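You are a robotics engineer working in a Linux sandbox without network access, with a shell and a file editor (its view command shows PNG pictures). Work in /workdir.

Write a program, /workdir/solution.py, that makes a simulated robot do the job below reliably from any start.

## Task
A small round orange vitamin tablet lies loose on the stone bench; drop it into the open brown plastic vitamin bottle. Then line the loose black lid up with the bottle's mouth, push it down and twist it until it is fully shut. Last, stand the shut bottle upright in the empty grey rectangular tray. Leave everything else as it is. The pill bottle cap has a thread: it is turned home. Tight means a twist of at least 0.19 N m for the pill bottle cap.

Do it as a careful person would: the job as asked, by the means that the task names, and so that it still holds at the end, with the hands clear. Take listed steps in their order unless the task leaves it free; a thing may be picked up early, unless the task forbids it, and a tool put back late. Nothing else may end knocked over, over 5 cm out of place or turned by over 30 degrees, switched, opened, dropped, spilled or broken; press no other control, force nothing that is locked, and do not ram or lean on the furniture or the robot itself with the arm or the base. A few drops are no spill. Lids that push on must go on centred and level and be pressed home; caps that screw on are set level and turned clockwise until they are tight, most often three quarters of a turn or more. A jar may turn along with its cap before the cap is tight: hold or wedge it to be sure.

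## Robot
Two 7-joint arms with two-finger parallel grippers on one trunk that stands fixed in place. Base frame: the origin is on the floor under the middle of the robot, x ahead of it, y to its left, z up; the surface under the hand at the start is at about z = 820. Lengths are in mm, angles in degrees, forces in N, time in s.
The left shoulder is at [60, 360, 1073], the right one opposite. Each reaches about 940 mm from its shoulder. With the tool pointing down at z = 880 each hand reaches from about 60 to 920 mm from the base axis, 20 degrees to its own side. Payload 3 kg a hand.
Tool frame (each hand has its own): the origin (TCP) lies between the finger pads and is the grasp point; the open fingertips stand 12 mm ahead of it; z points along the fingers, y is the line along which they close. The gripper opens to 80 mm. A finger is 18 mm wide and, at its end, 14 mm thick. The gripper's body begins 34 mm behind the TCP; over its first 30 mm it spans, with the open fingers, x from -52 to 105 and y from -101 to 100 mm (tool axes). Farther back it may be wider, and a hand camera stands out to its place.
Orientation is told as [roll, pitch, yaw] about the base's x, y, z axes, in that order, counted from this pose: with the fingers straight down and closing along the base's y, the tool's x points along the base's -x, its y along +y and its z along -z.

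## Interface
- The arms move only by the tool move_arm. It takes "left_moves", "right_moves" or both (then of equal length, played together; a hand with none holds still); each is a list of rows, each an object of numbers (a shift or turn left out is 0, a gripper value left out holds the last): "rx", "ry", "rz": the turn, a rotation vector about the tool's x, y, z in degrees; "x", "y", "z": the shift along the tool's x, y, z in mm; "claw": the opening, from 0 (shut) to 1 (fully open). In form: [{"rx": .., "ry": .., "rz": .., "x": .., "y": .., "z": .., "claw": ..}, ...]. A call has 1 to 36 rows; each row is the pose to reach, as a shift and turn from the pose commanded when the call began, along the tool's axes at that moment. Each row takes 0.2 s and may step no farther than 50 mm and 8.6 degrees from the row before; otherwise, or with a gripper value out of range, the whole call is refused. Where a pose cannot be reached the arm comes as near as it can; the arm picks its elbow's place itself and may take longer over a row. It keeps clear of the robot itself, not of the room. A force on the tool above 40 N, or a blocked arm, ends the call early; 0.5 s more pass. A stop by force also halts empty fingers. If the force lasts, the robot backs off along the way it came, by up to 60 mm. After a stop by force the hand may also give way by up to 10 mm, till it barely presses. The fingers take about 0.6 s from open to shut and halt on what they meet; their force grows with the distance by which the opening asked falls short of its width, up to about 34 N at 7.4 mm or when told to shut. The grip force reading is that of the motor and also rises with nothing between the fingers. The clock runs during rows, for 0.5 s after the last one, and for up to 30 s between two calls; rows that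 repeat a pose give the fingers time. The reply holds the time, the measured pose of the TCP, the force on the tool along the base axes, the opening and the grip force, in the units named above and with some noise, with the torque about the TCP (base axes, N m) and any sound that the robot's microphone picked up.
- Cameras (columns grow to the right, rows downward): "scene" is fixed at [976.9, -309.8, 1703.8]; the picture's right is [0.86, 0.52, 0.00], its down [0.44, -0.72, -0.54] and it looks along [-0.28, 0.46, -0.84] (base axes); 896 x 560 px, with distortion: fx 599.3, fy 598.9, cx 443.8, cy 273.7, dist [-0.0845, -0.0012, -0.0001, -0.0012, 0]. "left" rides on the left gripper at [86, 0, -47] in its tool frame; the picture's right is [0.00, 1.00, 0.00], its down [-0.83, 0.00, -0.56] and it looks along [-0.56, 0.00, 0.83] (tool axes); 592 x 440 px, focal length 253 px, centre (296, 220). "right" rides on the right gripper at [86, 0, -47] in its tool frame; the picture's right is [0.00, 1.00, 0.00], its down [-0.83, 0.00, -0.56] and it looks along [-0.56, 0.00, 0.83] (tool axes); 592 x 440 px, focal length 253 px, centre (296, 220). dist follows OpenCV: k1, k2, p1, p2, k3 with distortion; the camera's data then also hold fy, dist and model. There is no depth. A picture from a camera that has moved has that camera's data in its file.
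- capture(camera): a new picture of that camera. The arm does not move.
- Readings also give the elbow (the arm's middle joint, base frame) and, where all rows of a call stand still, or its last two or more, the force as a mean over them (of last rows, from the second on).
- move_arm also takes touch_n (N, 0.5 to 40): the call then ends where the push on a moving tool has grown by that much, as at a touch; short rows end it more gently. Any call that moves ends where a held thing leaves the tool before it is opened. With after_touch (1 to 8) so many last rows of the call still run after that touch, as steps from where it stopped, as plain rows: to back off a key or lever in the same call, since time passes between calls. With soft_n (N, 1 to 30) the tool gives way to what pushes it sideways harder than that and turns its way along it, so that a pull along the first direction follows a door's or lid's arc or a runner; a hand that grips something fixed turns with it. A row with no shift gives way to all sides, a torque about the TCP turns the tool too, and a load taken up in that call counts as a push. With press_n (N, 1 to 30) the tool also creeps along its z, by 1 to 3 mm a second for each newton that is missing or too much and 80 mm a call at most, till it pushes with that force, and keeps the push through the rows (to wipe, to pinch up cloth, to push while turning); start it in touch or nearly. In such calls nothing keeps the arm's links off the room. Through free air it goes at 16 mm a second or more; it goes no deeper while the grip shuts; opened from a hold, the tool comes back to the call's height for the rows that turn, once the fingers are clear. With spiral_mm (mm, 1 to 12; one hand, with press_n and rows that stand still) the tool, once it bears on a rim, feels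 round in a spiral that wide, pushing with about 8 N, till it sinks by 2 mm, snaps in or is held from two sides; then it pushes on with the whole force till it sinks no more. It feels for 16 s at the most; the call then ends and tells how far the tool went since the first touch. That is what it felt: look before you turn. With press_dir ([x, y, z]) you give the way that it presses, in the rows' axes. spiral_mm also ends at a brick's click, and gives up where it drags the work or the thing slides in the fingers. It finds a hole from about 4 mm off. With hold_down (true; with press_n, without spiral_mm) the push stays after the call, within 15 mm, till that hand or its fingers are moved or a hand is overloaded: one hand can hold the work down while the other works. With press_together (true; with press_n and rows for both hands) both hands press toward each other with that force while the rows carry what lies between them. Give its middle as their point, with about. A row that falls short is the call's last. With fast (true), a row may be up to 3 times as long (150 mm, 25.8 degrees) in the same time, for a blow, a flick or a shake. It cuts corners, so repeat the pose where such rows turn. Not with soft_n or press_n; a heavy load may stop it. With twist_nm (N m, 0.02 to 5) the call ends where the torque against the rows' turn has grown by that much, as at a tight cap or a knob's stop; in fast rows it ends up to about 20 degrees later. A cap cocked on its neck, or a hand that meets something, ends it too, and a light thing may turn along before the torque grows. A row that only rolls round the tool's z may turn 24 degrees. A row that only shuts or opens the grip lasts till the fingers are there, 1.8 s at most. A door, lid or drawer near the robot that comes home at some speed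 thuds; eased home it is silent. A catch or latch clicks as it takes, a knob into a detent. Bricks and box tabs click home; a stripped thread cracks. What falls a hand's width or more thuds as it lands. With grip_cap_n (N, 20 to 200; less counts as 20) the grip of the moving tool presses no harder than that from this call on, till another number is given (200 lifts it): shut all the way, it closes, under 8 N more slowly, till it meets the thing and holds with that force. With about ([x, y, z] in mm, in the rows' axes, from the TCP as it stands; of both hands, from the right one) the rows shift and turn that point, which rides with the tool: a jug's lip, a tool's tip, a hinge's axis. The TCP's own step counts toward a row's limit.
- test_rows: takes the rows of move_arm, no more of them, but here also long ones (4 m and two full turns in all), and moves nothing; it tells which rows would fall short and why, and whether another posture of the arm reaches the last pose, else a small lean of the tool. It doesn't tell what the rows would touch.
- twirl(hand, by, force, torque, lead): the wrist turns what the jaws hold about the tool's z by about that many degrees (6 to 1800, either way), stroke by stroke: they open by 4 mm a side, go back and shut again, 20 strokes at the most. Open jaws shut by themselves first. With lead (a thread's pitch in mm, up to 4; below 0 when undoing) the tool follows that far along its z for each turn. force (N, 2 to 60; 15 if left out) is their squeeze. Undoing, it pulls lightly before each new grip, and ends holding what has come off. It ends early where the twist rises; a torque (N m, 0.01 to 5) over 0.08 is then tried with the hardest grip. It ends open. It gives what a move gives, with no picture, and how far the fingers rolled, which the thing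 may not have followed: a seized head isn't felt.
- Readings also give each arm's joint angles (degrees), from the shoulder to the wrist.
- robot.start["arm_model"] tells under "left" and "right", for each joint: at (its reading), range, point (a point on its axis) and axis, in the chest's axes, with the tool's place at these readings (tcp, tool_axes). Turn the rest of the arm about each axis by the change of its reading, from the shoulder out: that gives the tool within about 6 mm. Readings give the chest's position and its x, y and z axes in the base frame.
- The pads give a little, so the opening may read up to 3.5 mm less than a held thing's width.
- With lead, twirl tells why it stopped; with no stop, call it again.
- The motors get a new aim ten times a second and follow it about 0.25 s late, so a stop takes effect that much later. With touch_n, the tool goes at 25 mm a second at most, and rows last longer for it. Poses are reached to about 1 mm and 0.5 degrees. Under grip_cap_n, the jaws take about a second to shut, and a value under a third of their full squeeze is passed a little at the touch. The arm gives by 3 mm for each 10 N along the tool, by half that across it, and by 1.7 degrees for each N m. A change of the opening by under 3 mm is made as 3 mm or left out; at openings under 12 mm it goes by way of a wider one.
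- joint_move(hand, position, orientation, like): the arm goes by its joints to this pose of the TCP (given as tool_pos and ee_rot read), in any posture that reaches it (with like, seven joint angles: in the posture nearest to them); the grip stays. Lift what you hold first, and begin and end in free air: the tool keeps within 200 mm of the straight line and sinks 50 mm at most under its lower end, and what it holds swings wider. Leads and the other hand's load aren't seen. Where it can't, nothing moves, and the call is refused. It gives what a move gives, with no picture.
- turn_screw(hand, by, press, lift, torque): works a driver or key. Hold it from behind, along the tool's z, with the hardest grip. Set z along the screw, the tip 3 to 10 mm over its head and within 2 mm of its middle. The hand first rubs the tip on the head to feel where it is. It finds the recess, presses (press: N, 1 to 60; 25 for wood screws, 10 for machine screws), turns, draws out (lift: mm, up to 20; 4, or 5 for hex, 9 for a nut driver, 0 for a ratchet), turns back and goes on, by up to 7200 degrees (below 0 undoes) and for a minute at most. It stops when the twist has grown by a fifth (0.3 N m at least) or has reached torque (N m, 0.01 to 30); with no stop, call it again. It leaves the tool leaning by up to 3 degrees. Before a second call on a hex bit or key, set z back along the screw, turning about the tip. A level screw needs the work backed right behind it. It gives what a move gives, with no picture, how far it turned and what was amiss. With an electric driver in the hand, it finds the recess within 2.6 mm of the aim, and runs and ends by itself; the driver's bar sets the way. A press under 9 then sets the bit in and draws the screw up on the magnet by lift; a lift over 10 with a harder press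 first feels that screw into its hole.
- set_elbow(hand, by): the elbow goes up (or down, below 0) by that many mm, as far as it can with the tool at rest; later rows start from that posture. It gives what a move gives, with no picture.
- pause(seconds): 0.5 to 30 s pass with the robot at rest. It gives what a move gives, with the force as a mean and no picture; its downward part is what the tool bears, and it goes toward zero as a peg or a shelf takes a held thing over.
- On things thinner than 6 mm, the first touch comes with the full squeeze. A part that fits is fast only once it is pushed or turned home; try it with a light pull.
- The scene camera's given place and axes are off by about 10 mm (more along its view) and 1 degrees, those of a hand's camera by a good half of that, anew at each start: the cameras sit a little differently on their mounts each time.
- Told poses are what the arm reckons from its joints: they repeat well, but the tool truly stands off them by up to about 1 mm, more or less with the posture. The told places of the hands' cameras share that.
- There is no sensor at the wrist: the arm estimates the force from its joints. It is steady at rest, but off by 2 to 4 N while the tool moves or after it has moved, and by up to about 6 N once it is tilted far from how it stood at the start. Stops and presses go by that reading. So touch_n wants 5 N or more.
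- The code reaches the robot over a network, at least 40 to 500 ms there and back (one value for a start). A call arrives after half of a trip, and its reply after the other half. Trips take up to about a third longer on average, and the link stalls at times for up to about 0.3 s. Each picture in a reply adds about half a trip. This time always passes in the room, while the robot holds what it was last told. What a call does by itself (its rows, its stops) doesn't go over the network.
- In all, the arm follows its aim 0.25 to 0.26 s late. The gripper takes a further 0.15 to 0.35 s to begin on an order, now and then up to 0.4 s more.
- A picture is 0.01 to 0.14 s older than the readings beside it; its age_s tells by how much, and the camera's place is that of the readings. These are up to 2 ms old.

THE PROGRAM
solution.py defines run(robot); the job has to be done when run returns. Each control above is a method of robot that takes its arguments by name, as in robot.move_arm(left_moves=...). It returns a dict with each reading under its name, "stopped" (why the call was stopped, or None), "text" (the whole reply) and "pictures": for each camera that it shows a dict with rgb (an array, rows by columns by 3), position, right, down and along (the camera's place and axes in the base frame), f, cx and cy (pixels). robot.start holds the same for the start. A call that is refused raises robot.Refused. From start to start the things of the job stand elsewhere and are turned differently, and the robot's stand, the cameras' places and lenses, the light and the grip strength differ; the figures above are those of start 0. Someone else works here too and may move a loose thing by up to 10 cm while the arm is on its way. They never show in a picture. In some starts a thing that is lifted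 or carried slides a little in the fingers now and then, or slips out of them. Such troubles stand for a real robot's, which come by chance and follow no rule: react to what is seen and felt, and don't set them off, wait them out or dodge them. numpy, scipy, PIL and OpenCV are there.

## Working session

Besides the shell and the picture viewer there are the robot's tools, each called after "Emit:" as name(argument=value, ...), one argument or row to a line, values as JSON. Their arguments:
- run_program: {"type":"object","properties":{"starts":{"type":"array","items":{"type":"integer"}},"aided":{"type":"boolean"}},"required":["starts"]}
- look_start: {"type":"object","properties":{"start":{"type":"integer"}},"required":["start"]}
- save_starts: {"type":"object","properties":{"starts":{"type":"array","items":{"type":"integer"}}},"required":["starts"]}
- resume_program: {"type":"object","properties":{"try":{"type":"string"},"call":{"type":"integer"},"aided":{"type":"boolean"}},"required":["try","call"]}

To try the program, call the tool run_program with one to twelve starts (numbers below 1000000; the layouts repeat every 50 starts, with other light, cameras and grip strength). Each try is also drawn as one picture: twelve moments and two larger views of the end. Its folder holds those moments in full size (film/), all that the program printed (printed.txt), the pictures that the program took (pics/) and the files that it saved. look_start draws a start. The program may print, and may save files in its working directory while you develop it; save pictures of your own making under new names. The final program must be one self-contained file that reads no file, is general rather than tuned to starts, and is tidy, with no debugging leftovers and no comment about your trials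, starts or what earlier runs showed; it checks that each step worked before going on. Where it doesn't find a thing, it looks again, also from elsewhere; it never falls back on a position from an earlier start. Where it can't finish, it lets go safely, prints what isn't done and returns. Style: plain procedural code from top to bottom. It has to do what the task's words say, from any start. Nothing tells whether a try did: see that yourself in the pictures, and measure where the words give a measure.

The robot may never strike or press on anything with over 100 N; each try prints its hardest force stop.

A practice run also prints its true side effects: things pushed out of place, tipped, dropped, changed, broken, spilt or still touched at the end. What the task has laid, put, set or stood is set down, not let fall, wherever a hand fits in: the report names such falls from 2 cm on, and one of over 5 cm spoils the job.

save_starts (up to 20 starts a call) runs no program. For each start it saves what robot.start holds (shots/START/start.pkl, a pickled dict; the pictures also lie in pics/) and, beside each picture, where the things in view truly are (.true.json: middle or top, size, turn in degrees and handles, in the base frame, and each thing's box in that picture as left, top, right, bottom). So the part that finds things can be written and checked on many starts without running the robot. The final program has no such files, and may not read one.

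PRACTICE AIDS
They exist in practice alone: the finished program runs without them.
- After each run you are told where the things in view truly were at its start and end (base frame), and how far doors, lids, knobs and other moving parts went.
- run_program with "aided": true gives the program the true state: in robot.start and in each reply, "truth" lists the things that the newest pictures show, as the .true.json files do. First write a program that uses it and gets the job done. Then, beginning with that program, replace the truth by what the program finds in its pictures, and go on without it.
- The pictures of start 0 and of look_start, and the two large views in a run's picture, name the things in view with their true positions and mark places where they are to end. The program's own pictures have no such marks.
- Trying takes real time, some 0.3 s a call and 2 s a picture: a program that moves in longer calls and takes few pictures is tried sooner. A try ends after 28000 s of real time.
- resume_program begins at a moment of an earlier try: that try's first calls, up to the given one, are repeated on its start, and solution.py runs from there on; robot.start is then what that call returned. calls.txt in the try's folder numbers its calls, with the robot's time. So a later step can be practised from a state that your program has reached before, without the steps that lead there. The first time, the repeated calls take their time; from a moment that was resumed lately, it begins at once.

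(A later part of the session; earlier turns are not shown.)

Emit:
run_program(
  starts=[82,83,84,85,86,87,132,133,134,135,136,137],
)

```text
start 82: the program ran to its end; ended at 251 s after 140 calls; force stops 0; side effects: none; picture: runs/044_start82/film.png
truly, at the start (base frame, mm): chewable tablet middle [809.0, -380.0, 823.0], turned 101.0 degrees; pill bottle middle [670.0, -93.0, 860.0], turned -109.0 degrees; unit2 drawer3 in tray top [737.0, 340.0, 824.0], turned 18.0 degrees; pill bottle cap middle [680.0, 80.0, 828.0], turned 90.0 degrees; drawer tray middle [737.0, 340.0, 837.0], turned 18.0 degrees; serum bottle dropper middle [910.0, -360.0, 893.0], turned -100.0 degrees; serum bottle middle [910.0, -360.0, 852.0], turned -100.0 degrees
truly, at the end (base frame, mm): pill bottle middle [737.0, 340.0, 864.0], turned -144.0 degrees; unit2 drawer3 in tray top [737.0, 340.0, 824.0], turned 18.0 degrees; pill bottle cap middle [737.0, 340.0, 899.0], turned -123.0 degrees; drawer tray middle [737.0, 340.0, 837.0], turned 18.0 degrees
truly, parts that move: cosmetics fridge door turns from 0 (shut) to 110 (open) degrees: 0 at the start, 0 to 0 on the way, 0 at the end; face care drawer slides from 0 (shut) to 390 (open) mm: 0 at the start, 0 to 0 on the way, 0 at the end; steamer switch turns from -10 (shut) to 10 (open) degrees: -10 at the start, -10 to -10 on the way, -10 at the end; ultrasonic start button slides from 0 (shut) to 3 (open) mm: -0 at the start, -0 to -0 on the way, -0 at the end; lipstick drawer slides from 0 (shut) to 390 (open) mm: 0 at the start, 0 to 0 on the way, 0 at the end; hand care drawer slides from 0 (shut) to 390 (open) mm: 0 at the start, 0 to 0 on the way, 0 at the end; wax heat dial turns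 from 0 (shut) to 160 (open) degrees: 0 at the start, 0 to 0 on the way, 0 at the end; steamer lid turns from 0 (shut) to 105 (open) degrees: -0 at the start, -0 to -0 on the way, -0 at the end
251 The shut bottle stands in the tray with the tablet in it.

start 83: the program ran to its end; ended at 344 s after 184 calls; force stops 0; side effects: none; picture: runs/044_start83/film.png
truly, at the start (base frame, mm): chewable tablet middle [759.0, -338.0, 823.0], turned -39.0 degrees; pill bottle middle [588.0, -170.0, 860.0], turned -50.0 degrees; unit2 drawer3 in tray top [646.0, 436.0, 824.0], turned 37.0 degrees; pill bottle cap middle [680.0, 80.0, 828.0], turned 90.0 degrees; drawer tray middle [646.0, 436.0, 837.0], turned 37.0 degrees; ring middle [888.0, 359.0, 828.0], turned 90.0 degrees; bangle middle [912.0, 302.0, 831.0], turned 90.0 degrees; wax spatula middle [910.0, 190.0, 821.0], turned 93.0 degrees; trinket dish middle [910.0, 330.0, 829.0], turned 94.0 degrees; wax pot middle [910.0, 100.0, 856.0], turned -90.0 degrees; ring middle [923.0, 369.0, 828.0], turned 90.0 degrees
truly, at the end (base frame, mm): pill bottle middle [646.0, 437.0, 864.0], turned -77.0 degrees; unit2 drawer3 in tray top [646.0, 436.0, 824.0], turned 37.0 degrees; pill bottle cap middle [646.0, 437.0, 899.0], turned -115.0 degrees; drawer tray middle [646.0, 436.0, 837.0], turned 37.0 degrees
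truly, parts that move: cosmetics fridge door turns from 0 (shut) to 110 (open) degrees: 0 at the start, 0 to 0 on the way, 0 at the end; face care drawer slides from 0 (shut) to 390 (open) mm: 0 at the start, 0 to 0 on the way, 0 at the end; steamer switch turns from -10 (shut) to 10 (open) degrees: -10 at the start, -10 to -10 on the way, -10 at the end; lipstick drawer slides from 0 (shut) to 390 (open) mm: 0 at the start, 0 to 0 on the way, 0 at the end; hand care drawer slides from 0 (shut) to 390 (open) mm: 0 at the start, 0 to 0 on the way, 0 at the end; ultrasonic start button slides from 0 (shut) to 3 (open) mm: -0 at the start, -0 to -0 on the way, -0 at the end; wax heat dial turns from 0 (shut) to 160 (open) degrees: 0 at the start, 0 to 0 on the way, 0 at the end
245 ['stopped in row 4 (left hand): the held thing left the tool; the commanded pose is now the measured one']
245 Setback: the bottle slipped out of the fingers
344 The shut bottle stands in the tray with the tablet in it.

start 84: the program ran to its end; ended at 253 s after 149 calls; force stops 0; side effects: none; picture: runs/044_start84/film.png
truly, at the start (base frame, mm): chewable tablet middle [739.0, -364.0, 823.0], turned -59.0 degrees; pill bottle middle [789.0, -195.0, 860.0], turned 20.0 degrees; unit2 drawer3 in tray top [687.0, 387.0, 824.0], turned 86.0 degrees; pill bottle cap middle [680.0, 80.0, 828.0], turned 90.0 degrees
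truly, at the end (base frame, mm): pill bottle middle [690.0, 386.0, 864.0], turned -2.0 degrees; unit2 drawer3 in tray top [687.0, 387.0, 824.0], turned 86.0 degrees; pill bottle cap middle [690.0, 386.0, 899.0], turned -110.0 degrees; drawer tray middle [687.0, 387.0, 837.0], turned 86.0 degrees
truly, parts that move: cosmetics fridge door turns from 0 (shut) to 110 (open) degrees: 0 at the start, 0 to 0 on the way, 0 at the end; face care drawer slides from 0 (shut) to 390 (open) mm: 0 at the start, 0 to 0 on the way, 0 at the end; steamer switch turns from -10 (shut) to 10 (open) degrees: -10 at the start, -10 to -10 on the way, -10 at the end; ultrasonic start button slides from 0 (shut) to 3 (open) mm: -0 at the start, -0 to -0 on the way, -0 at the end; lipstick drawer slides from 0 (shut) to 390 (open) mm: 0 at the start, 0 to 0 on the way, 0 at the end; hand care drawer slides from 0 (shut) to 390 (open) mm: 0 at the start, 0 to 0 on the way, 0 at the end; wax heat dial turns from 0 (shut) to 160 (open) degrees: 0 at the start, 0 to 0 on the way, 0 at the end; steamer lid turns from 0 (shut) to 105 (open) degrees: -0 at the start, -0 to -0 on the way, -0 at the end
253 The shut bottle stands in the tray with the tablet in it.

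start 85: the program ran to its end; ended at 246 s after 155 calls; force stops 0; side effects: none; picture: runs/044_start85/film.png
truly, at the start (base frame, mm): chewable tablet middle [721.0, -232.0, 823.0], turned 175.0 degrees; pill bottle middle [593.0, -220.0, 860.0], turned -51.0 degrees; unit2 drawer3 in tray top [699.0, 381.0, 824.0], turned 129.0 degrees; pill bottle cap middle [680.0, 80.0, 828.0], turned 90.0 degrees; drawer tray middle [699.0, 381.0, 837.0], turned 129.0 degrees; serum bottle dropper middle [910.0, -360.0, 893.0], turned -100.0 degrees
truly, at the end (base frame, mm): pill bottle middle [699.0, 381.0, 864.0], turned -75.0 degrees; unit2 drawer3 in tray top [699.0, 381.0, 824.0], turned 129.0 degrees; pill bottle cap middle [699.0, 381.0, 899.0], turned -116.0 degrees; drawer tray middle [699.0, 381.0, 837.0], turned 129.0 degrees
truly, parts that move: cosmetics fridge door turns from 0 (shut) to 110 (open) degrees: 0 at the start, 0 to 0 on the way, 0 at the end; face care drawer slides from 0 (shut) to 390 (open) mm: 0 at the start, 0 to 0 on the way, 0 at the end; steamer switch turns from -10 (shut) to 10 (open) degrees: -10 at the start, -10 to -10 on the way, -10 at the end; ultrasonic start button slides from 0 (shut) to 3 (open) mm: -0 at the start, -0 to -0 on the way, -0 at the end; lipstick drawer slides from 0 (shut) to 390 (open) mm: 0 at the start, 0 to 0 on the way, 0 at the end; hand care drawer slides from 0 (shut) to 390 (open) mm: 0 at the start, 0 to 0 on the way, 0 at the end; wax heat dial turns from 0 (shut) to 160 (open) degrees: 0 at the start, 0 to 0 on the way, 0 at the end; steamer lid turns from 0 (shut) to 105 (open) degrees: -0 at the start, -0 to -0 on the way, -0 at the end
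246 The shut bottle stands in the tray with the tablet in it.

start 86: the program ran to its end; ended at 232 s after 147 calls; force stops 0; side effects: none; picture: runs/044_start86/film.png
truly, at the start (base frame, mm): chewable tablet middle [758.0, -172.0, 823.0], turned -50.0 degrees; pill bottle middle [576.0, -181.0, 860.0], turned -150.0 degrees; unit2 drawer3 in tray top [701.0, 397.0, 824.0], turned -88.0 degrees; pill bottle cap middle [680.0, 30.0, 828.0], turned 90.0 degrees; drawer tray middle [701.0, 397.0, 837.0], turned -88.0 degrees
truly, at the end (base frame, mm): pill bottle middle [701.0, 398.0, 864.0], turned -163.0 degrees; unit2 drawer3 in tray top [701.0, 397.0, 824.0], turned -88.0 degrees; pill bottle cap middle [701.0, 398.0, 899.0], turned -98.0 degrees; drawer tray middle [701.0, 397.0, 837.0], turned -88.0 degrees
truly, parts that move: face care drawer slides from 0 (shut) to 390 (open) mm: 0 at the start, 0 to 0 on the way, 0 at the end; cosmetics fridge door turns from 0 (shut) to 110 (open) degrees: 0 at the start, 0 to 0 on the way, 0 at the end; hand care drawer slides from 0 (shut) to 390 (open) mm: 0 at the start, 0 to 0 on the way, 0 at the end; steamer switch turns from -10 (shut) to 10 (open) degrees: -10 at the start, -10 to -10 on the way, -10 at the end; lipstick drawer slides from 0 (shut) to 390 (open) mm: 0 at the start, 0 to 0 on the way, 0 at the end; ultrasonic start button slides from 0 (shut) to 3 (open) mm: -0 at the start, -0 to -0 on the way, -0 at the end; wax heat dial turns from 0 (shut) to 160 (open) degrees: 0 at the start, 0 to 0 on the way, 0 at the end; foot care drawer slides from 0 (shut) to 390 (open) mm: 0 at the start, 0 to 0 on the way, 0 at the end
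232 The shut bottle stands in the tray with the tablet in it.

start 87: the program ran to its end; ended at 284 s after 157 calls; force stops 0; side effects: none; picture: runs/044_start87/film.png
truly, at the start (base frame, mm): chewable tablet middle [831.0, -389.0, 823.0], turned 79.0 degrees; pill bottle middle [776.0, -103.0, 860.0], turned 60.0 degrees; unit2 drawer3 in tray top [681.0, 307.0, 824.0], turned 7.0 degrees; drawer tray middle [681.0, 307.0, 837.0], turned 7.0 degrees; pill bottle cap middle [680.0, 80.0, 828.0], turned 90.0 degrees
truly, at the end (base frame, mm): pill bottle middle [679.0, 308.0, 864.0], turned 43.0 degrees; unit2 drawer3 in tray top [681.0, 307.0, 824.0], turned 6.0 degrees; pill bottle cap middle [679.0, 308.0, 899.0], turned -103.0 degrees; drawer tray middle [681.0, 307.0, 837.0], turned 6.0 degrees
truly, parts that move: cosmetics fridge door turns from 0 (shut) to 110 (open) degrees: 0 at the start, 0 to 0 on the way, 0 at the end; face care drawer slides from 0 (shut) to 390 (open) mm: 0 at the start, 0 to 0 on the way, 0 at the end; steamer switch turns from -10 (shut) to 10 (open) degrees: -10 at the start, -10 to -10 on the way, -10 at the end; ultrasonic start button slides from 0 (shut) to 3 (open) mm: -0 at the start, -0 to -0 on the way, -0 at the end; lipstick drawer slides from 0 (shut) to 390 (open) mm: 0 at the start, 0 to 0 on the way, 0 at the end; hand care drawer slides from 0 (shut) to 390 (open) mm: 0 at the start, 0 to 0 on the way, 0 at the end; wax heat dial turns from 0 (shut) to 160 (open) degrees: 0 at the start, 0 to 0 on the way, 0 at the end; steamer lid turns from 0 (shut) to 105 (open) degrees: -0 at the start, -0 to -0 on the way, -0 at the end
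284 The shut bottle stands in the tray with the tablet in it.

start 132: the program ran to its end; ended at 285 s after 160 calls; force stops 0; side effects: none; picture: runs/044_start132/film.png
truly, at the start (base frame, mm): chewable tablet middle [809.0, -380.0, 823.0], turned 101.0 degrees; pill bottle middle [670.0, -93.0, 860.0], turned -109.0 degrees; unit2 drawer3 in tray top [737.0, 340.0, 824.0], turned 18.0 degrees; pill bottle cap middle [680.0, 80.0, 828.0], turned 90.0 degrees; drawer tray middle [737.0, 340.0, 837.0], turned 18.0 degrees
truly, at the end (base frame, mm): pill bottle middle [736.0, 339.0, 864.0], turned -177.0 degrees; unit2 drawer3 in tray top [737.0, 340.0, 824.0], turned 18.0 degrees; pill bottle cap middle [736.0, 339.0, 899.0], turned -157.0 degrees; drawer tray middle [737.0, 340.0, 837.0], turned 18.0 degrees
truly, parts that move: cosmetics fridge door turns from 0 (shut) to 110 (open) degrees: 0 at the start, 0 to 0 on the way, 0 at the end; face care drawer slides from 0 (shut) to 390 (open) mm: 0 at the start, 0 to 0 on the way, 0 at the end; steamer switch turns from -10 (shut) to 10 (open) degrees: -10 at the start, -10 to -10 on the way, -10 at the end; ultrasonic start button slides from 0 (shut) to 3 (open) mm: -0 at the start, -0 to -0 on the way, -0 at the end; lipstick drawer slides from 0 (shut) to 390 (open) mm: 0 at the start, 0 to 0 on the way, 0 at the end; hand care drawer slides from 0 (shut) to 390 (open) mm: 0 at the start, 0 to 0 on the way, 0 at the end; wax heat dial turns from 0 (shut) to 160 (open) degrees: 0 at the start, 0 to 0 on the way, 0 at the end; steamer lid turns from 0 (shut) to 105 (open) degrees: -0 at the start, -0 to -0 on the way, -0 at the end
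285 The shut bottle stands in the tray with the tablet in it.

start 133: the program ran to its end; ended at 409 s after 256 calls; force stops 0; side effects: none; picture: runs/044_start133/film.png
truly, at the start (base frame, mm): chewable tablet middle [759.0, -338.0, 823.0], turned -39.0 degrees; pill bottle middle [588.0, -170.0, 860.0], turned -50.0 degrees; unit2 drawer3 in tray top [646.0, 436.0, 824.0], turned 37.0 degrees; drawer tray middle [646.0, 436.0, 837.0], turned 37.0 degrees; pill bottle cap middle [680.0, 80.0, 828.0], turned 90.0 degrees; ring middle [888.0, 359.0, 828.0], turned 90.0 degrees; bangle middle [912.0, 302.0, 831.0], turned 90.0 degrees; trinket dish middle [910.0, 330.0, 829.0], turned 94.0 degrees; wax spatula middle [910.0, 190.0, 821.0], turned 93.0 degrees
truly, at the end (base frame, mm): pill bottle middle [646.0, 437.0, 864.0], turned -109.0 degrees; unit2 drawer3 in tray top [646.0, 436.0, 824.0], turned 37.0 degrees; pill bottle cap middle [646.0, 437.0, 899.0], turned -127.0 degrees; drawer tray middle [646.0, 436.0, 837.0], turned 37.0 degrees
truly, parts that move: cosmetics fridge door turns from 0 (shut) to 110 (open) degrees: 0 at the start, 0 to 0 on the way, 0 at the end; face care drawer slides from 0 (shut) to 390 (open) mm: 0 at the start, 0 to 0 on the way, 0 at the end; steamer switch turns from -10 (shut) to 10 (open) degrees: -10 at the start, -10 to -10 on the way, -10 at the end; ultrasonic start button slides from 0 (shut) to 3 (open) mm: -0 at the start, -0 to -0 on the way, -0 at the end; lipstick drawer slides from 0 (shut) to 390 (open) mm: 0 at the start, 0 to 0 on the way, 0 at the end; hand care drawer slides from 0 (shut) to 390 (open) mm: 0 at the start, 0 to 0 on the way, 0 at the end; wax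 heat dial turns from 0 (shut) to 160 (open) degrees: 0 at the start, 0 to 0 on the way, 0 at the end; steamer lid turns from 0 (shut) to 105 (open) degrees: -0 at the start, -0 to -0 on the way, -0 at the end
90 ['heard: thud', 'stopped in row 11 (right hand): the held thing left the tool; the commanded pose is now the measured one']
90 Setback: the tablet slipped out of the fingers
186 The tablet slipped over the bottle's mouth and is nowhere on the bench: taking it to be inside.
328 ['stopped in row 5 (left hand): the held thing left the tool; the commanded pose is now the measured one']
328 Setback: the bottle slipped out of the fingers
409 The shut bottle stands in the tray with the tablet in it.

start 134: the program ran to its end; ended at 243 s after 151 calls; force stops 0; side effects: none; picture: runs/044_start134/film.png
truly, at the start (base frame, mm): chewable tablet middle [739.0, -364.0, 823.0], turned -59.0 degrees; pill bottle middle [789.0, -195.0, 860.0], turned 20.0 degrees; unit2 drawer3 in tray top [687.0, 387.0, 824.0], turned 86.0 degrees; pill bottle cap middle [680.0, 80.0, 828.0], turned 90.0 degrees; serum bottle dropper middle [910.0, -360.0, 893.0], turned -100.0 degrees; drawer tray middle [687.0, 387.0, 837.0], turned 86.0 degrees; serum bottle middle [910.0, -360.0, 852.0], turned -100.0 degrees
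truly, at the end (base frame, mm): pill bottle middle [685.0, 389.0, 864.0], turned -6.0 degrees; unit2 drawer3 in tray top [687.0, 387.0, 824.0], turned 86.0 degrees; pill bottle cap middle [685.0, 389.0, 899.0], turned -114.0 degrees; drawer tray middle [687.0, 387.0, 837.0], turned 86.0 degrees
truly, parts that move: cosmetics fridge door turns from 0 (shut) to 110 (open) degrees: 0 at the start, 0 to 0 on the way, 0 at the end; face care drawer slides from 0 (shut) to 390 (open) mm: 0 at the start, 0 to 0 on the way, 0 at the end; steamer switch turns from -10 (shut) to 10 (open) degrees: -10 at the start, -10 to -10 on the way, -10 at the end; ultrasonic start button slides from 0 (shut) to 3 (open) mm: -0 at the start, -0 to -0 on the way, -0 at the end; lipstick drawer slides from 0 (shut) to 390 (open) mm: 0 at the start, 0 to 0 on the way, 0 at the end; hand care drawer slides from 0 (shut) to 390 (open) mm: 0 at the start, 0 to 0 on the way, 0 at the end; wax heat dial turns from 0 (shut) to 160 (open) degrees: 0 at the start, 0 to 0 on the way, 0 at the end; sanitiser button slides from 0 (shut) to 3 (open) mm: -0 at the start, -0 to -0 on the way, -0 at the end
243 The shut bottle stands in the tray with the tablet in it.

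start 135: the program ran to its end; ended at 307 s after 156 calls; force stops 0; side effects: none; picture: runs/044_start135/film.png
truly, at the start (base frame, mm): chewable tablet middle [721.0, -232.0, 823.0], turned 175.0 degrees; pill bottle middle [593.0, -220.0, 860.0], turned -51.0 degrees; unit2 drawer3 in tray top [699.0, 381.0, 824.0], turned 129.0 degrees; pill bottle cap middle [680.0, 80.0, 828.0], turned 90.0 degrees; drawer tray middle [699.0, 381.0, 837.0], turned 129.0 degrees
truly, at the end (base frame, mm): pill bottle middle [701.0, 382.0, 864.0], turned -76.0 degrees; unit2 drawer3 in tray top [699.0, 381.0, 824.0], turned 129.0 degrees; pill bottle cap middle [701.0, 382.0, 899.0], turned -115.0 degrees; drawer tray middle [699.0, 381.0, 837.0], turned 129.0 degrees
truly, parts that move: cosmetics fridge door turns from 0 (shut) to 110 (open) degrees: 0 at the start, 0 to 0 on the way, 0 at the end; face care drawer slides from 0 (shut) to 390 (open) mm: 0 at the start, 0 to 0 on the way, 0 at the end; steamer switch turns from -10 (shut) to 10 (open) degrees: -10 at the start, -10 to -10 on the way, -10 at the end; ultrasonic start button slides from 0 (shut) to 3 (open) mm: -0 at the start, -0 to -0 on the way, -0 at the end; lipstick drawer slides from 0 (shut) to 390 (open) mm: 0 at the start, 0 to 0 on the way, 0 at the end; hand care drawer slides from 0 (shut) to 390 (open) mm: 0 at the start, 0 to 0 on the way, 0 at the end; wax heat dial turns from 0 (shut) to 160 (open) degrees: 0 at the start, 0 to 0 on the way, 0 at the end; sanitiser button slides from 0 (shut) to 3 (open) mm: -0 at the start, -0 to -0 on the way, -0 at the end
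307 The shut bottle stands in the tray with the tablet in it.

start 136: the program ran to its end; ended at 395 s after 216 calls; force stops 0; side effects: none; picture: runs/044_start136/film.png
truly, at the start (base frame, mm): chewable tablet middle [758.0, -172.0, 823.0], turned -50.0 degrees; pill bottle middle [576.0, -181.0, 860.0], turned -150.0 degrees; unit2 drawer3 in tray top [701.0, 397.0, 824.0], turned -88.0 degrees; serum bottle dropper middle [910.0, -410.0, 893.0], turned -100.0 degrees; pill bottle cap middle [680.0, 30.0, 828.0], turned 90.0 degrees
truly, at the end (base frame, mm): pill bottle middle [702.0, 397.0, 864.0], turned -165.0 degrees; unit2 drawer3 in tray top [701.0, 397.0, 824.0], turned -88.0 degrees; pill bottle cap middle [702.0, 397.0, 899.0], turned -160.0 degrees; drawer tray middle [701.0, 397.0, 837.0], turned -88.0 degrees
truly, parts that move: face care drawer slides from 0 (shut) to 390 (open) mm: 0 at the start, 0 to 0 on the way, 0 at the end; cosmetics fridge door turns from 0 (shut) to 110 (open) degrees: 0 at the start, 0 to 0 on the way, 0 at the end; hand care drawer slides from 0 (shut) to 390 (open) mm: 0 at the start, 0 to 0 on the way, 0 at the end; steamer switch turns from -10 (shut) to 10 (open) degrees: -10 at the start, -10 to -10 on the way, -10 at the end; lipstick drawer slides from 0 (shut) to 390 (open) mm: 0 at the start, 0 to 0 on the way, 0 at the end; ultrasonic start button slides from 0 (shut) to 3 (open) mm: -0 at the start, -0 to -0 on the way, -0 at the end; wax heat dial turns from 0 (shut) to 160 (open) degrees: 0 at the start, 0 to 0 on the way, 0 at the end; foot care drawer slides from 0 (shut) to 390 (open) mm: 0 at the start, 0 to 0 on the way, 0 at the end
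60 ['stopped in row 3 (right hand): the held thing left the tool; the commanded pose is now the measured one']
60 Setback: the bottle slipped out of the fingers
183 ['stopped in row 4 (left hand): the held thing left the tool; the commanded pose is now the measured one']
183 Setback: the cap slipped out of the fingers
395 The shut bottle stands in the tray with the tablet in it.

start 137: the program ran to its end; ended at 320 s after 195 calls; force stops 0; side effects: none; picture: runs/044_start137/film.png
truly, at the start (base frame, mm): chewable tablet middle [831.0, -389.0, 823.0], turned 79.0 degrees; pill bottle middle [776.0, -103.0, 860.0], turned 60.0 degrees; unit2 drawer3 in tray top [681.0, 307.0, 824.0], turned 7.0 degrees; pill bottle cap middle [680.0, 80.0, 828.0], turned 90.0 degrees; drawer tray middle [681.0, 307.0, 837.0], turned 7.0 degrees; serum bottle dropper middle [910.0, -360.0, 893.0], turned -100.0 degrees
truly, at the end (base frame, mm): pill bottle middle [681.0, 308.0, 864.0], turned 14.0 degrees; unit2 drawer3 in tray top [681.0, 307.0, 824.0], turned 6.0 degrees; pill bottle cap middle [681.0, 308.0, 899.0], turned -131.0 degrees; drawer tray middle [681.0, 307.0, 837.0], turned 6.0 degrees
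truly, parts that move: cosmetics fridge door turns from 0 (shut) to 110 (open) degrees: 0 at the start, 0 to 0 on the way, 0 at the end; face care drawer slides from 0 (shut) to 390 (open) mm: 0 at the start, 0 to 0 on the way, 0 at the end; steamer switch turns from -10 (shut) to 10 (open) degrees: -10 at the start, -10 to -10 on the way, -10 at the end; ultrasonic start button slides from 0 (shut) to 3 (open) mm: -0 at the start, -0 to -0 on the way, -0 at the end; lipstick drawer slides from 0 (shut) to 390 (open) mm: 0 at the start, 0 to 0 on the way, 0 at the end; hand care drawer slides from 0 (shut) to 390 (open) mm: 0 at the start, 0 to 0 on the way, 0 at the end; wax heat dial turns from 0 (shut) to 160 (open) degrees: 0 at the start, 0 to 0 on the way, 0 at the end; steamer lid turns from 0 (shut) to 105 (open) degrees: -0 at the start, -0 to -0 on the way, -0 at the end
234 ['stopped in row 4 (left hand): the held thing left the tool; the commanded pose is now the measured one']
234 Setback: the bottle slipped out of the fingers
320 The shut bottle stands in the tray with the tablet in it.
```

```bash
cd /workdir && ls && cat build.sh && wc -l src/*.py && ls tries 2>/dev/null | tail -30
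```

```text
build.sh
crop.py
e1.py
e2.py
e3.py
e4.py
e5.py
e6.py
ed.py
kin.py
lib0.py
lib1.py
mkres.py
mont.py
mounts.pkl
ov.py
ov2.py
pics
runs
sh2.sh
shots
show.sh
slips.sh
solution.py
src
src_bak1
src_bak2
src_bak3
src_bak4
src_bak5
src_bak6
start0
t1.py
t10.py
t11.py
t12.py
t13.py
t14.py
t15.py
t16.py
t17.py
t18.py
t19.py
t2.py
t20.py
t21.py
t22.py
t23.py
t3.py
t4.py
t5.py
t6.py
t7.py
t8.py
t9.py
tab.py
turned.py
v
vis.py
cd /workdir
if [ "$1" = final ]; then cat src/head.py src/vision.py src/motion.py src/job.py | grep -v 'DEBUG.append' > solution.py
else cat src/head.py src/vision.py src/motion.py src/job.py src/debug.py $2 > solution.py; fi
python3 -m pyflakes solution.py 2>/dev/null; python3 -c "import solution"
   58 src/cal.py
   31 src/debug.py
   34 src/fit.py
   95 src/head.py
  664 src/job.py
  212 src/motion.py
  420 src/vision.py
 1514 total
```

```bash
cd /workdir && cat sh2.sh && sh sh2.sh 044_start133 70 110 220
```

```text
awk -v a=$2 -v b=$3 '{ if ($1 ~ /^[0-9]+$/ && substr($0,1,4) !~ /^    / && $2 != "view") t=$2; if (t>=a && t<=b) print }' runs/$1/out.txt | grep -v "sweep/" | sed -e 's/_run_module_as_main\///; s/_run_code\///; s/the commanded pose.*//; s/ F\[[^]]*\]//' | cut -c1-${4:-175}
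 44   70.0 set_down/withdraw/back_off r [680.2, -110.4, 917.9] [-13.   0.] w64.5 g0.1 q[17 30  6 99 -4 50 38] 
 45   71.2 shift/set_down/withdraw r [680.1, -110.1, 978.1] [-13.   0.] w64.5 g0.1 q[16 26  6 97 -4 57 37] 
 46   72.2 pick/home_in/travel r [680.0, -109.8, 999.9] [-13.   0.] w64.5 g0.0 q[16 24  7 96 -3 60 37] 
 47   74.5 pick/home_in/travel r [759.0, -338.5, 1000.9] [2. 0.] w38.4 g0.0 q[-1 30  3 86 -2 64  1] 
 48   75.8 pick/home_in/travel r [759.3, -338.5, 923.5] [2. 0.] w38.4 g0.2 q[-1 35  3 90 -2 55  1] 
 49 view 14 right
            tablet [ 759.2 -337.8] 1.0 0.86 1 [ 759. -338.]
            tablet [ 759.2 -337.8] 1.0 0.86 1 [ 758. -338.]
        find tablet in 1 -> [ 759.2 -337.8]
 50   77.2 pick/home_in/travel r [758.4, -337.5, 868.9] [ 2. -0.] w38.4 g0.0 q[ 0 40  3 91 -2 50  2] 
 51 view 15 right
            tablet [ 759.3 -337.6] 1.0 0.87 1 [ 759. -338.]
            tablet [ 759.3 -337.6] 1.0 0.87 1 [ 758. -338.]
        find tablet in 1 -> [ 759.3 -337.6]
 52   79.2 drop_tablet/pick/close_on r [759.8, -337.6, 841.7] [ 2. -0.] w38.4 g0.0 q[ 0 43  2 90 -2 47  2] 
 53   81.5 drop_tablet/pick/close_on r [760.0, -337.7, 832.0] [2. 0.] w38.4 g0.0 q[ 0 44  3 90 -2 46  1] ["stopped in row 8 (right hand): the force on the tool changed by as much as was asked; 
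 54   82.6 drop_tablet/pick/close_on r [759.2, -338.5, 832.3] [ 2. -0.] w38.4 g0.1 q[ 0 44  2 90 -2 46  2] 
 55   84.8 close_on/grasp/set_jaws r [759.2, -338.1, 833.2] [ 2. -0.] w17.1 g17.9 q[ 0 43  2 90 -2 46  2] 
 56   86.6 drop_tablet/carry r [758.8, -338.3, 928.2] [ 2. -0.] w17.1 g18.1 q[ 0 35  3 90 -2 56  1] 
 57   89.8 drop_tablet/over_mouth r [679.7, -110.2, 945.5] [22.  0.] w6.2 g0.0 q[13 28 10 98 -6 54  4] ['heard: thud', 'stopped in row 11 (right hand): the held thing left the tool; 
>>> Setback: the tablet slipped out of the fingers
 58   91.2 free_hands/withdraw/back_off r [679.7, -110.3, 990.2] [22.  0.] w0.0 g6.8 q[13 25 11 96 -6 59  3] 
 59   92.4 free_hands/withdraw r [679.4, -110.3, 1050.3] [22.  0.] w0.0 g6.3 q[12 22 11 92 -5 66  2] 
 60   95.2 free_hands/park/travel r [480.4, -380.7, 1119.3] [-0. -0.] w80.0 g0.0 q[ -2 -24  -1 136   0  68  -2] 
 62 view 16 left
 64 view 17 left
 66 view 18 left
 68 view 19 left
 70 view 20 left
```

```bash
cd /workdir && ls runs/044_start133 runs/044_start133/film && cat runs/044_start133/printed.txt | tail -30 | cut -c1-400; grep -n "thud" runs/044_start133/out.txt | cut -c1-600
```

```text
runs/044_start133:
calls.txt
film
film.png
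log.pkl
out.txt
pics
printed.txt
solution.py

runs/044_start133/film:
00_0s.png
01_27s.png
02_46s.png
03_70s.png
04_92s.png
05_112s.png
06_147s.png
07_172s.png
08_221s.png
09_280s.png
10_331s.png
11_409s.png
90 ['heard: thud', 'stopped in row 11 (right hand): the held thing left the tool; the commanded pose is now the measured one']
90 Setback: the tablet slipped out of the fingers
186 The tablet slipped over the bottle's mouth and is nowhere on the bench: taking it to be inside.
328 ['stopped in row 5 (left hand): the held thing left the tool; the commanded pose is now the measured one']
328 Setback: the bottle slipped out of the fingers
409 The shut bottle stands in the tray with the tablet in it.
86: 57   89.8 _run_code/drop_tablet/over_mouth r [679.7, -110.2, 945.5] [22.  0.] F[-0.2, -0.3, -0.4] w6.2 g0.0 q[13 28 10 98 -6 54  4] ['heard: thud', 'stopped in row 11 (right hand): the held thing left the tool; the commanded pose is now the measured one']
```

```bash
cd /workdir && cat src/head.py src/motion.py
```

```text
"""Drop the tablet into the bottle, screw the cap on tight and stand the bottle in the tray.

Lengths are in mm and angles in degrees, in the robot's base frame.
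"""
import itertools

import cv2
import numpy as np
from scipy.ndimage import gaussian_filter1d, map_coordinates
from scipy.optimize import least_squares, minimize
from scipy.spatial.transform import Rotation

BENCH = 820.0
UP = np.array([0.0, 0.0, 1.0])
DOWN = np.diag([-1.0, 1.0, -1.0])
SHOULDER = {"left": np.array([60.0, 360.0, 1073.0]), "right": np.array([60.0, -360.0, 1073.0])}
SIDE = {"left": 1, "right": -1}

# The part of the bench that is mapped from above.
MAP_CORNER = np.array([460.0, -700.0])
MAP_SIZE = np.array([560, 1460])

# Round things are stacks of convex parts, each a list of (height, radius).
BOTTLE_BODY = [(0, 20), (4, 21.9), (54.5, 21.9), (64, 18), (66, 18)]
SHAPES = {
    "tablet": [[(0, 8.3), (1, 9.05), (4.7, 9.05), (5.7, 8.3)]],
    "cap": [[(0, 18.6), (14.7, 18.6), (15.7, 18)]],
    "bottle": [BOTTLE_BODY, [(66, 15.65), (80, 15.65)]],
}
CAPPED_BOTTLE = [BOTTLE_BODY, [(66, 18), (68, 18.6), (82.7, 18.6), (83.7, 18)]]
MOUTH = BENCH + 80
TRAY_HALF = np.array([108.5, 63.5])
TRAY_RIM = BENCH + 35
TRAY_FLOOR = BENCH + 4

# Camera poses of the left hand, mirrored for the right: x, y, z, yaw, pitch.
SURVEY = [(600, 430, 1100, 20, -10), (700, 330, 1030, 80, 0), (690, 260, 1160, 0, 0), (700, 230, 1030, -80, 0),
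          (640, 100, 1100, -20, -15)]
SECOND_SURVEY = [(680, 520, 1080, 30, 0), (760, 330, 1060, 0, -10), (580, 260, 1060, 0, -15), (700, 60, 1060, -40, 0)]
THIRD_SURVEY = [(640, 560, 1040, 60, 0), (780, 440, 1020, -20, 0), (620, 300, 1020, -60, 0), (740, 170, 1020, 20, 0),
                (600, 40, 1020, -70, 0)]

CRUISE = BENCH + 180    # an empty hand passes over everything at this height
EASY_POSTURE = [0, -24, 0, 136, 0, 68, 0]
JAWS = {"tablet": 38, "cap": 54, "bottle": 64}
GRIPPED = {"tablet": (14, 20.5), "cap": (33, 39.5), "bottle": (39.5, 43.7)}  # the openings of a proper grip
GENTLE = 20             # N, the grip for carrying
HEADINGS = (-90, -75, -105)
STROKE = 36             # how far the cap is turned in one hold while it is tightened
TIGHT = 0.55            # N m as read; the wrists' own friction adds up to 0.25 to the cap's twist
FIRM = 0.3              # N m through whole strokes: a weak grip slips round the shut cap
TIPPING = 85            # how far the hand swings to right a fallen thing; the rest it settles itself
TIPPING_PITCHES = {"cap": (34,), "bottle": (4, 14, 24)}

robot = None
readings = {}   # the robot's newest readings
wound = {}      # each hand's yaw, counted through whole turns
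mount = {}      # each hand camera's mount error: shift and turn in its own axes
room = {}       # the bench's front edge and the free space over it
known = {}      # where the loose things of the job were last seen
held = {}       # for each hand that holds something: what, and where it was taken from
lost = {}       # where the hand was when a thing slipped out of it
tried = []      # the hands and yaws tried since the last grip that took
twisted = []    # the places and headings at which tightening the cap has been tried
done = set()    # the steps that are finished


class Setback(Exception):
    """A step did not work; the hands let go and the bench is looked over again."""


def unit(angle):
    return np.array([np.cos(np.radians(angle)), np.sin(np.radians(angle))])


def bearing(vector):
    return np.degrees(np.arctan2(vector[1], vector[0]))


def distance(a, b):
    return np.hypot(a[0] - b[0], a[1] - b[1])


def at_height(point, z):
    return np.array([point[0], point[1], z], float)


def ramp(value, low, high):
    return np.clip((value - low) / (high - low), 0, 1)


def peak(before, at, after):
    """Where a parabola through three samples peaks, counted from the middle one."""
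    return 0.5 * (before - after) / np.minimum(before - 2 * at + after, -1e-9)


# ---------------------------------------------------------------- moving

def rotation(yaw, pitch):
    """The tool's axes: turned by yaw, the fingers leaning by pitch from straight down toward the yaw's direction."""
    return Rotation.from_euler("ZY", [yaw, -pitch], degrees=True).as_matrix() @ DOWN


def tool(hand):
    axes = Rotation.from_euler("xyz", readings[hand + "_ee_rot"], degrees=True).as_matrix() @ DOWN
    return np.array(readings[hand + "_tool_pos"], float), axes


def attitude(hand):
    axes = tool(hand)[1]
    yaw = wound[hand] + (bearing(axes[:, 1]) - 90 - wound[hand] + 180) % 360 - 180
    return yaw, np.degrees(np.arctan2(axes[:2, 2] @ unit(yaw), -axes[2, 2]))


def gap_of(hand):
    return readings[hand + "_width"]


def play(hand, rows, **options):
    readings.update(robot.move_arm(**{hand + "_moves": rows}, **options))
    return readings["stopped"]


def move(hand, point=None, yaw=None, pitch=None, gap=None, step=40, **options):
    """Goes in a straight line. With touch_n it tells whether it touched; any other stop is a setback."""
    point = tool(hand)[0] if point is None else np.array(point, float)
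    goal = np.array([now if wanted is None else wanted for wanted, now in zip((yaw, pitch), attitude(hand))])
    share = 0
    while share < 1:
        (start, axes), angles = tool(hand), np.array(attitude(hand))
        count = int(max(np.linalg.norm(point - start) / step, np.abs(goal - angles).sum() / 8)) + 1
        rows = []
        for share in np.arange(1, min(count, 35) + 1) / count:
            turn = Rotation.from_matrix(axes.T @ rotation(*(angles + share * (goal - angles)))).as_rotvec(degrees=True)
            rows.append(dict(zip(("x", "y", "z", "rx", "ry", "rz"), [*map(float, (point - start) @ axes * share),
                                                                     *map(float, turn)])))
            if gap is not None:
                rows[-1]["claw"] = gap / 80
        stopped = play(hand, rows + rows[-1:], **options)
        moved = 1 - np.linalg.norm(point - tool(hand)[0]) / max(np.linalg.norm(point - start), 1e-6)
        wound[hand] = angles[0] + (np.clip(moved, 0, share) if stopped else share) * (goal[0] - angles[0])
        if hand in held and (gap_of(hand) < held[hand]["gap"] - 8 or "left the tool" in str(stopped)):
            name = held.pop(hand)["name"]
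            lost[name] = tool(hand)[0]
            raise Setback(f"the {name} slipped out of the fingers")
        if stopped and "touch_n" in options:
            return True
        if stopped:
            raise Setback(f"the {hand} hand was stopped: {stopped}")
    if np.linalg.norm(point - tool(hand)[0]) > 12 or np.abs(goal - attitude(hand)).max() > 10:
        raise Setback(f"the {hand} hand fell short of where it was sent")
    return False


def settle(hand, point, yaw, pitch):
    """Goes to a pose and takes out what error is left."""
    for _ in range(3):
        move(hand, point, yaw, pitch, step=12)
        if distance(tool(hand)[0], point) < 0.35:
            break


def travel(hand, point, yaw, pitch=0, gap=None):
    """Takes an empty hand to a pose by way of free air."""
    start = tool(hand)[0]
    if distance(start, point) > 30 or abs(yaw - attitude(hand)[0]) > 20:
        if start[2] < CRUISE - 5:
            move(hand, drawn_in(hand, at_height(start, CRUISE), *attitude(hand)))
        move(hand, drawn_in(hand, at_height(point, max(point[2], CRUISE)), yaw, pitch), yaw, pitch, gap)
    if np.linalg.norm(tool(hand)[0] - point) > 3 or abs(yaw - attitude(hand)[0]) > 2:
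        move(hand, point, yaw, pitch, gap)


def back_off(hand, by):
    point, axes = tool(hand)
    move(hand, point - by * axes[:, 2], step=20)


def park(hand):
    """Takes an empty hand out of the way, and brings its elbow back if that has wandered round."""
    point = [480.0, 380.0 * SIDE[hand], 1120.0]
    travel(hand, np.array(point), 0, 0, 80)
    if abs(readings[hand + "_joint angles"][0]) > 60:
        readings.update(robot.joint_move(hand=hand, position=point, orientation=[0, 0, 0], like=EASY_POSTURE))


def other(hand):
    return "left" if hand == "right" else "right"


def set_jaws(hand, gap, force=200):
    play(hand, [{"claw": float(gap) / 80}] * 2, grip_cap_n=force)


def grasp(hand, name, force):
    set_jaws(hand, 0, force)
    if not GRIPPED[name][0] < gap_of(hand) < GRIPPED[name][1]:
        raise Setback(f"the fingers shut to {gap_of(hand):.0f} mm, not on the {name}")


def let_go(hand, name):
    """Opens the fingers. The bottle can cling to a pad; a small dip beside it strips it off."""
    if name == "bottle":
        set_jaws(hand, gap_of(hand) + 10)
        move(hand, tool(hand)[0] - 5 * UP, step=2.5)
    set_jaws(hand, JAWS[name])


def look(hand):
    view = make_view(robot.capture(camera=hand)["pictures"][hand], hand, tool(hand), gap_of(hand))
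    if hand in held:
        mask_out(view, np.vstack(held_solid(hand, held[hand]["offset"], 1.5)))
    return view


# ---------------------------------------------------------------- choosing poses

def azimuth(hand, point):
    return bearing(point[:2] - SHOULDER[hand][:2])


def stretch(hand, point, yaw, pitch):
    """How far the wrist's middle is from the shoulder in that pose."""
    along = rotation(yaw, pitch)[:, 2]
    arm = point - 207 * along - SHOULDER[hand]
    return np.hypot(arm @ along, np.linalg.norm(np.cross(arm, along)) - 88)


def reaches(hand, point, yaw, pitch, slack=0):
    """Whether the wrist is in easy reach and its joints well within their ranges; leaning back, only from outside."""
    return stretch(hand, point, yaw, pitch) < 700 + slack and (
        (55 if pitch < -20 else -200) < SIDE[hand] * (yaw - azimuth(hand, point)) < 110 + slack)


def least_pitch(hand, points, yaw, most_pitch, slack=0):
    """The least lean with which the hand reaches all these points, or None."""
    return next((pitch for pitch in range(0, most_pitch + 1, 4)
                 if all(reaches(hand, point, yaw, pitch, slack) for point in points)), None)


def drawn_in(hand, point, yaw, pitch):
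    """The point, or if that is too far the nearest one toward the shoulder."""
    return point - at_height(unit(azimuth(hand, point)), 0) * max(stretch(hand, point, yaw, pitch) - 705, 0) * 1.1


def hand_points(gap):
    """Points on the outside of the fingers, the gripper's body, the camera and the wrist, in the tool's axes."""
    fingers = [(x, side * (gap / 2 + y), z) for x in (-9, 9) for side in (-1, 1)
               for y, z in ((0, 12), (14, 12), (18, -10), (35, -30))]
    body = [(side * x, y, z) for side in (-1, 1) for x, z in ((20, -34), (27, -75)) for y in np.linspace(-101, 101, 13)]
    fittings = [(x, y, z) for y in (-16, 16) for x, z in ((-53, -42), (-53, -78), (-35, -42), (95, -47),
                                                          (109, -65), (72, -61), (50, -80))]
    wrist = [(*50 * unit(angle), z) for angle in range(0, 360, 45) for z in (-110, -160, -210)]
    return np.array(fingers + body + fittings + wrist)


def crowding(points, apart_from, margin):
    """A cost that grows as points come within a margin of things, or within 8 mm above them."""
    heights = points[:, 2] - BENCH
    cells = (points[:, :2] - MAP_CORNER) / 4
    level = np.maximum(heights - 8, 0) // 10
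    gaps = map_coordinates(room["free"], [level, cells[:, 0], cells[:, 1]], order=0, mode="nearest")
    cost = 0.2 * (np.maximum(margin - gaps, 0) ** 2).sum()
    for name, place in known.items():
        if name in apart_from:
            continue
        if name == "tray":
            beside, top = np.abs(outside_tray(points, place)) - 2, TRAY_RIM - BENCH
        elif is_lying(place):
            beside, top = distance(points.T, place) - height_of(name) / 2 - 10, 2 * radius_of(name)
        else:
            beside, top = distance(points.T, place) - radius_of(name), height_of(name)
        cost += (np.maximum(margin - np.maximum(beside, (heights - top) * margin / 8), 0) ** 2).sum()
    return cost


def hand_crowding(point, yaw, pitch, gap, apart_from):
    points = point + hand_points(gap) @ rotation(yaw, pitch).T
    return crowding(points, apart_from, 20) + 1e4 * (points[16:, 2].min() < BENCH + 2)


def retry_cost(hand, yaw):
    """Keeps a grip that did not work from being tried over and over in the same way."""
    return 120 * sum(hand == tried_hand and abs(yaw - tried_yaw) < 25 for tried_hand, tried_yaw in tried)


def choose_grip(name, points, gap, hands=("left", "right"), most_pitch=40):
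    """The hand, yaw and pitch that serve best at all these points: in reach, leaning little, clear of things."""
    choices = []
    for hand, swing in itertools.product(hands, range(-100, 101, 10)):
        yaw = np.mean([azimuth(hand, point) for point in points]) + swing
        pitch = least_pitch(hand, points, yaw, most_pitch)
        if pitch is not None:
            cost = sum(hand_crowding(point, yaw, pitch, gap, [name]) for point in points)
            cost += 4 * pitch + 0.2 * abs(swing) + 0.3 * distance(points[0], SHOULDER[hand])
            choices.append((cost + retry_cost(hand, yaw), hand, yaw, pitch))
    return min(choices)[1:] if choices else None


def carry_height(name, start, end):
    """The lowest lift that takes a thing over what lies between two places, and a cost for that way."""
    way = np.linspace(start[:2], end[:2], int(distance(start, end) / 10) + 2)
    # Should it slip, a bottle held by its cap has to drop clear of the fingertips, or they sweep it over.
    lifts = (25, 48, 95) if "cap on" in done else (15, 25, 48, 95)
    return min((crowding(np.c_[way, np.full(len(way), BENCH + lift)], [name], radius_of(name) + 8) + lift, lift)
               for lift in lifts)[::-1]
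```

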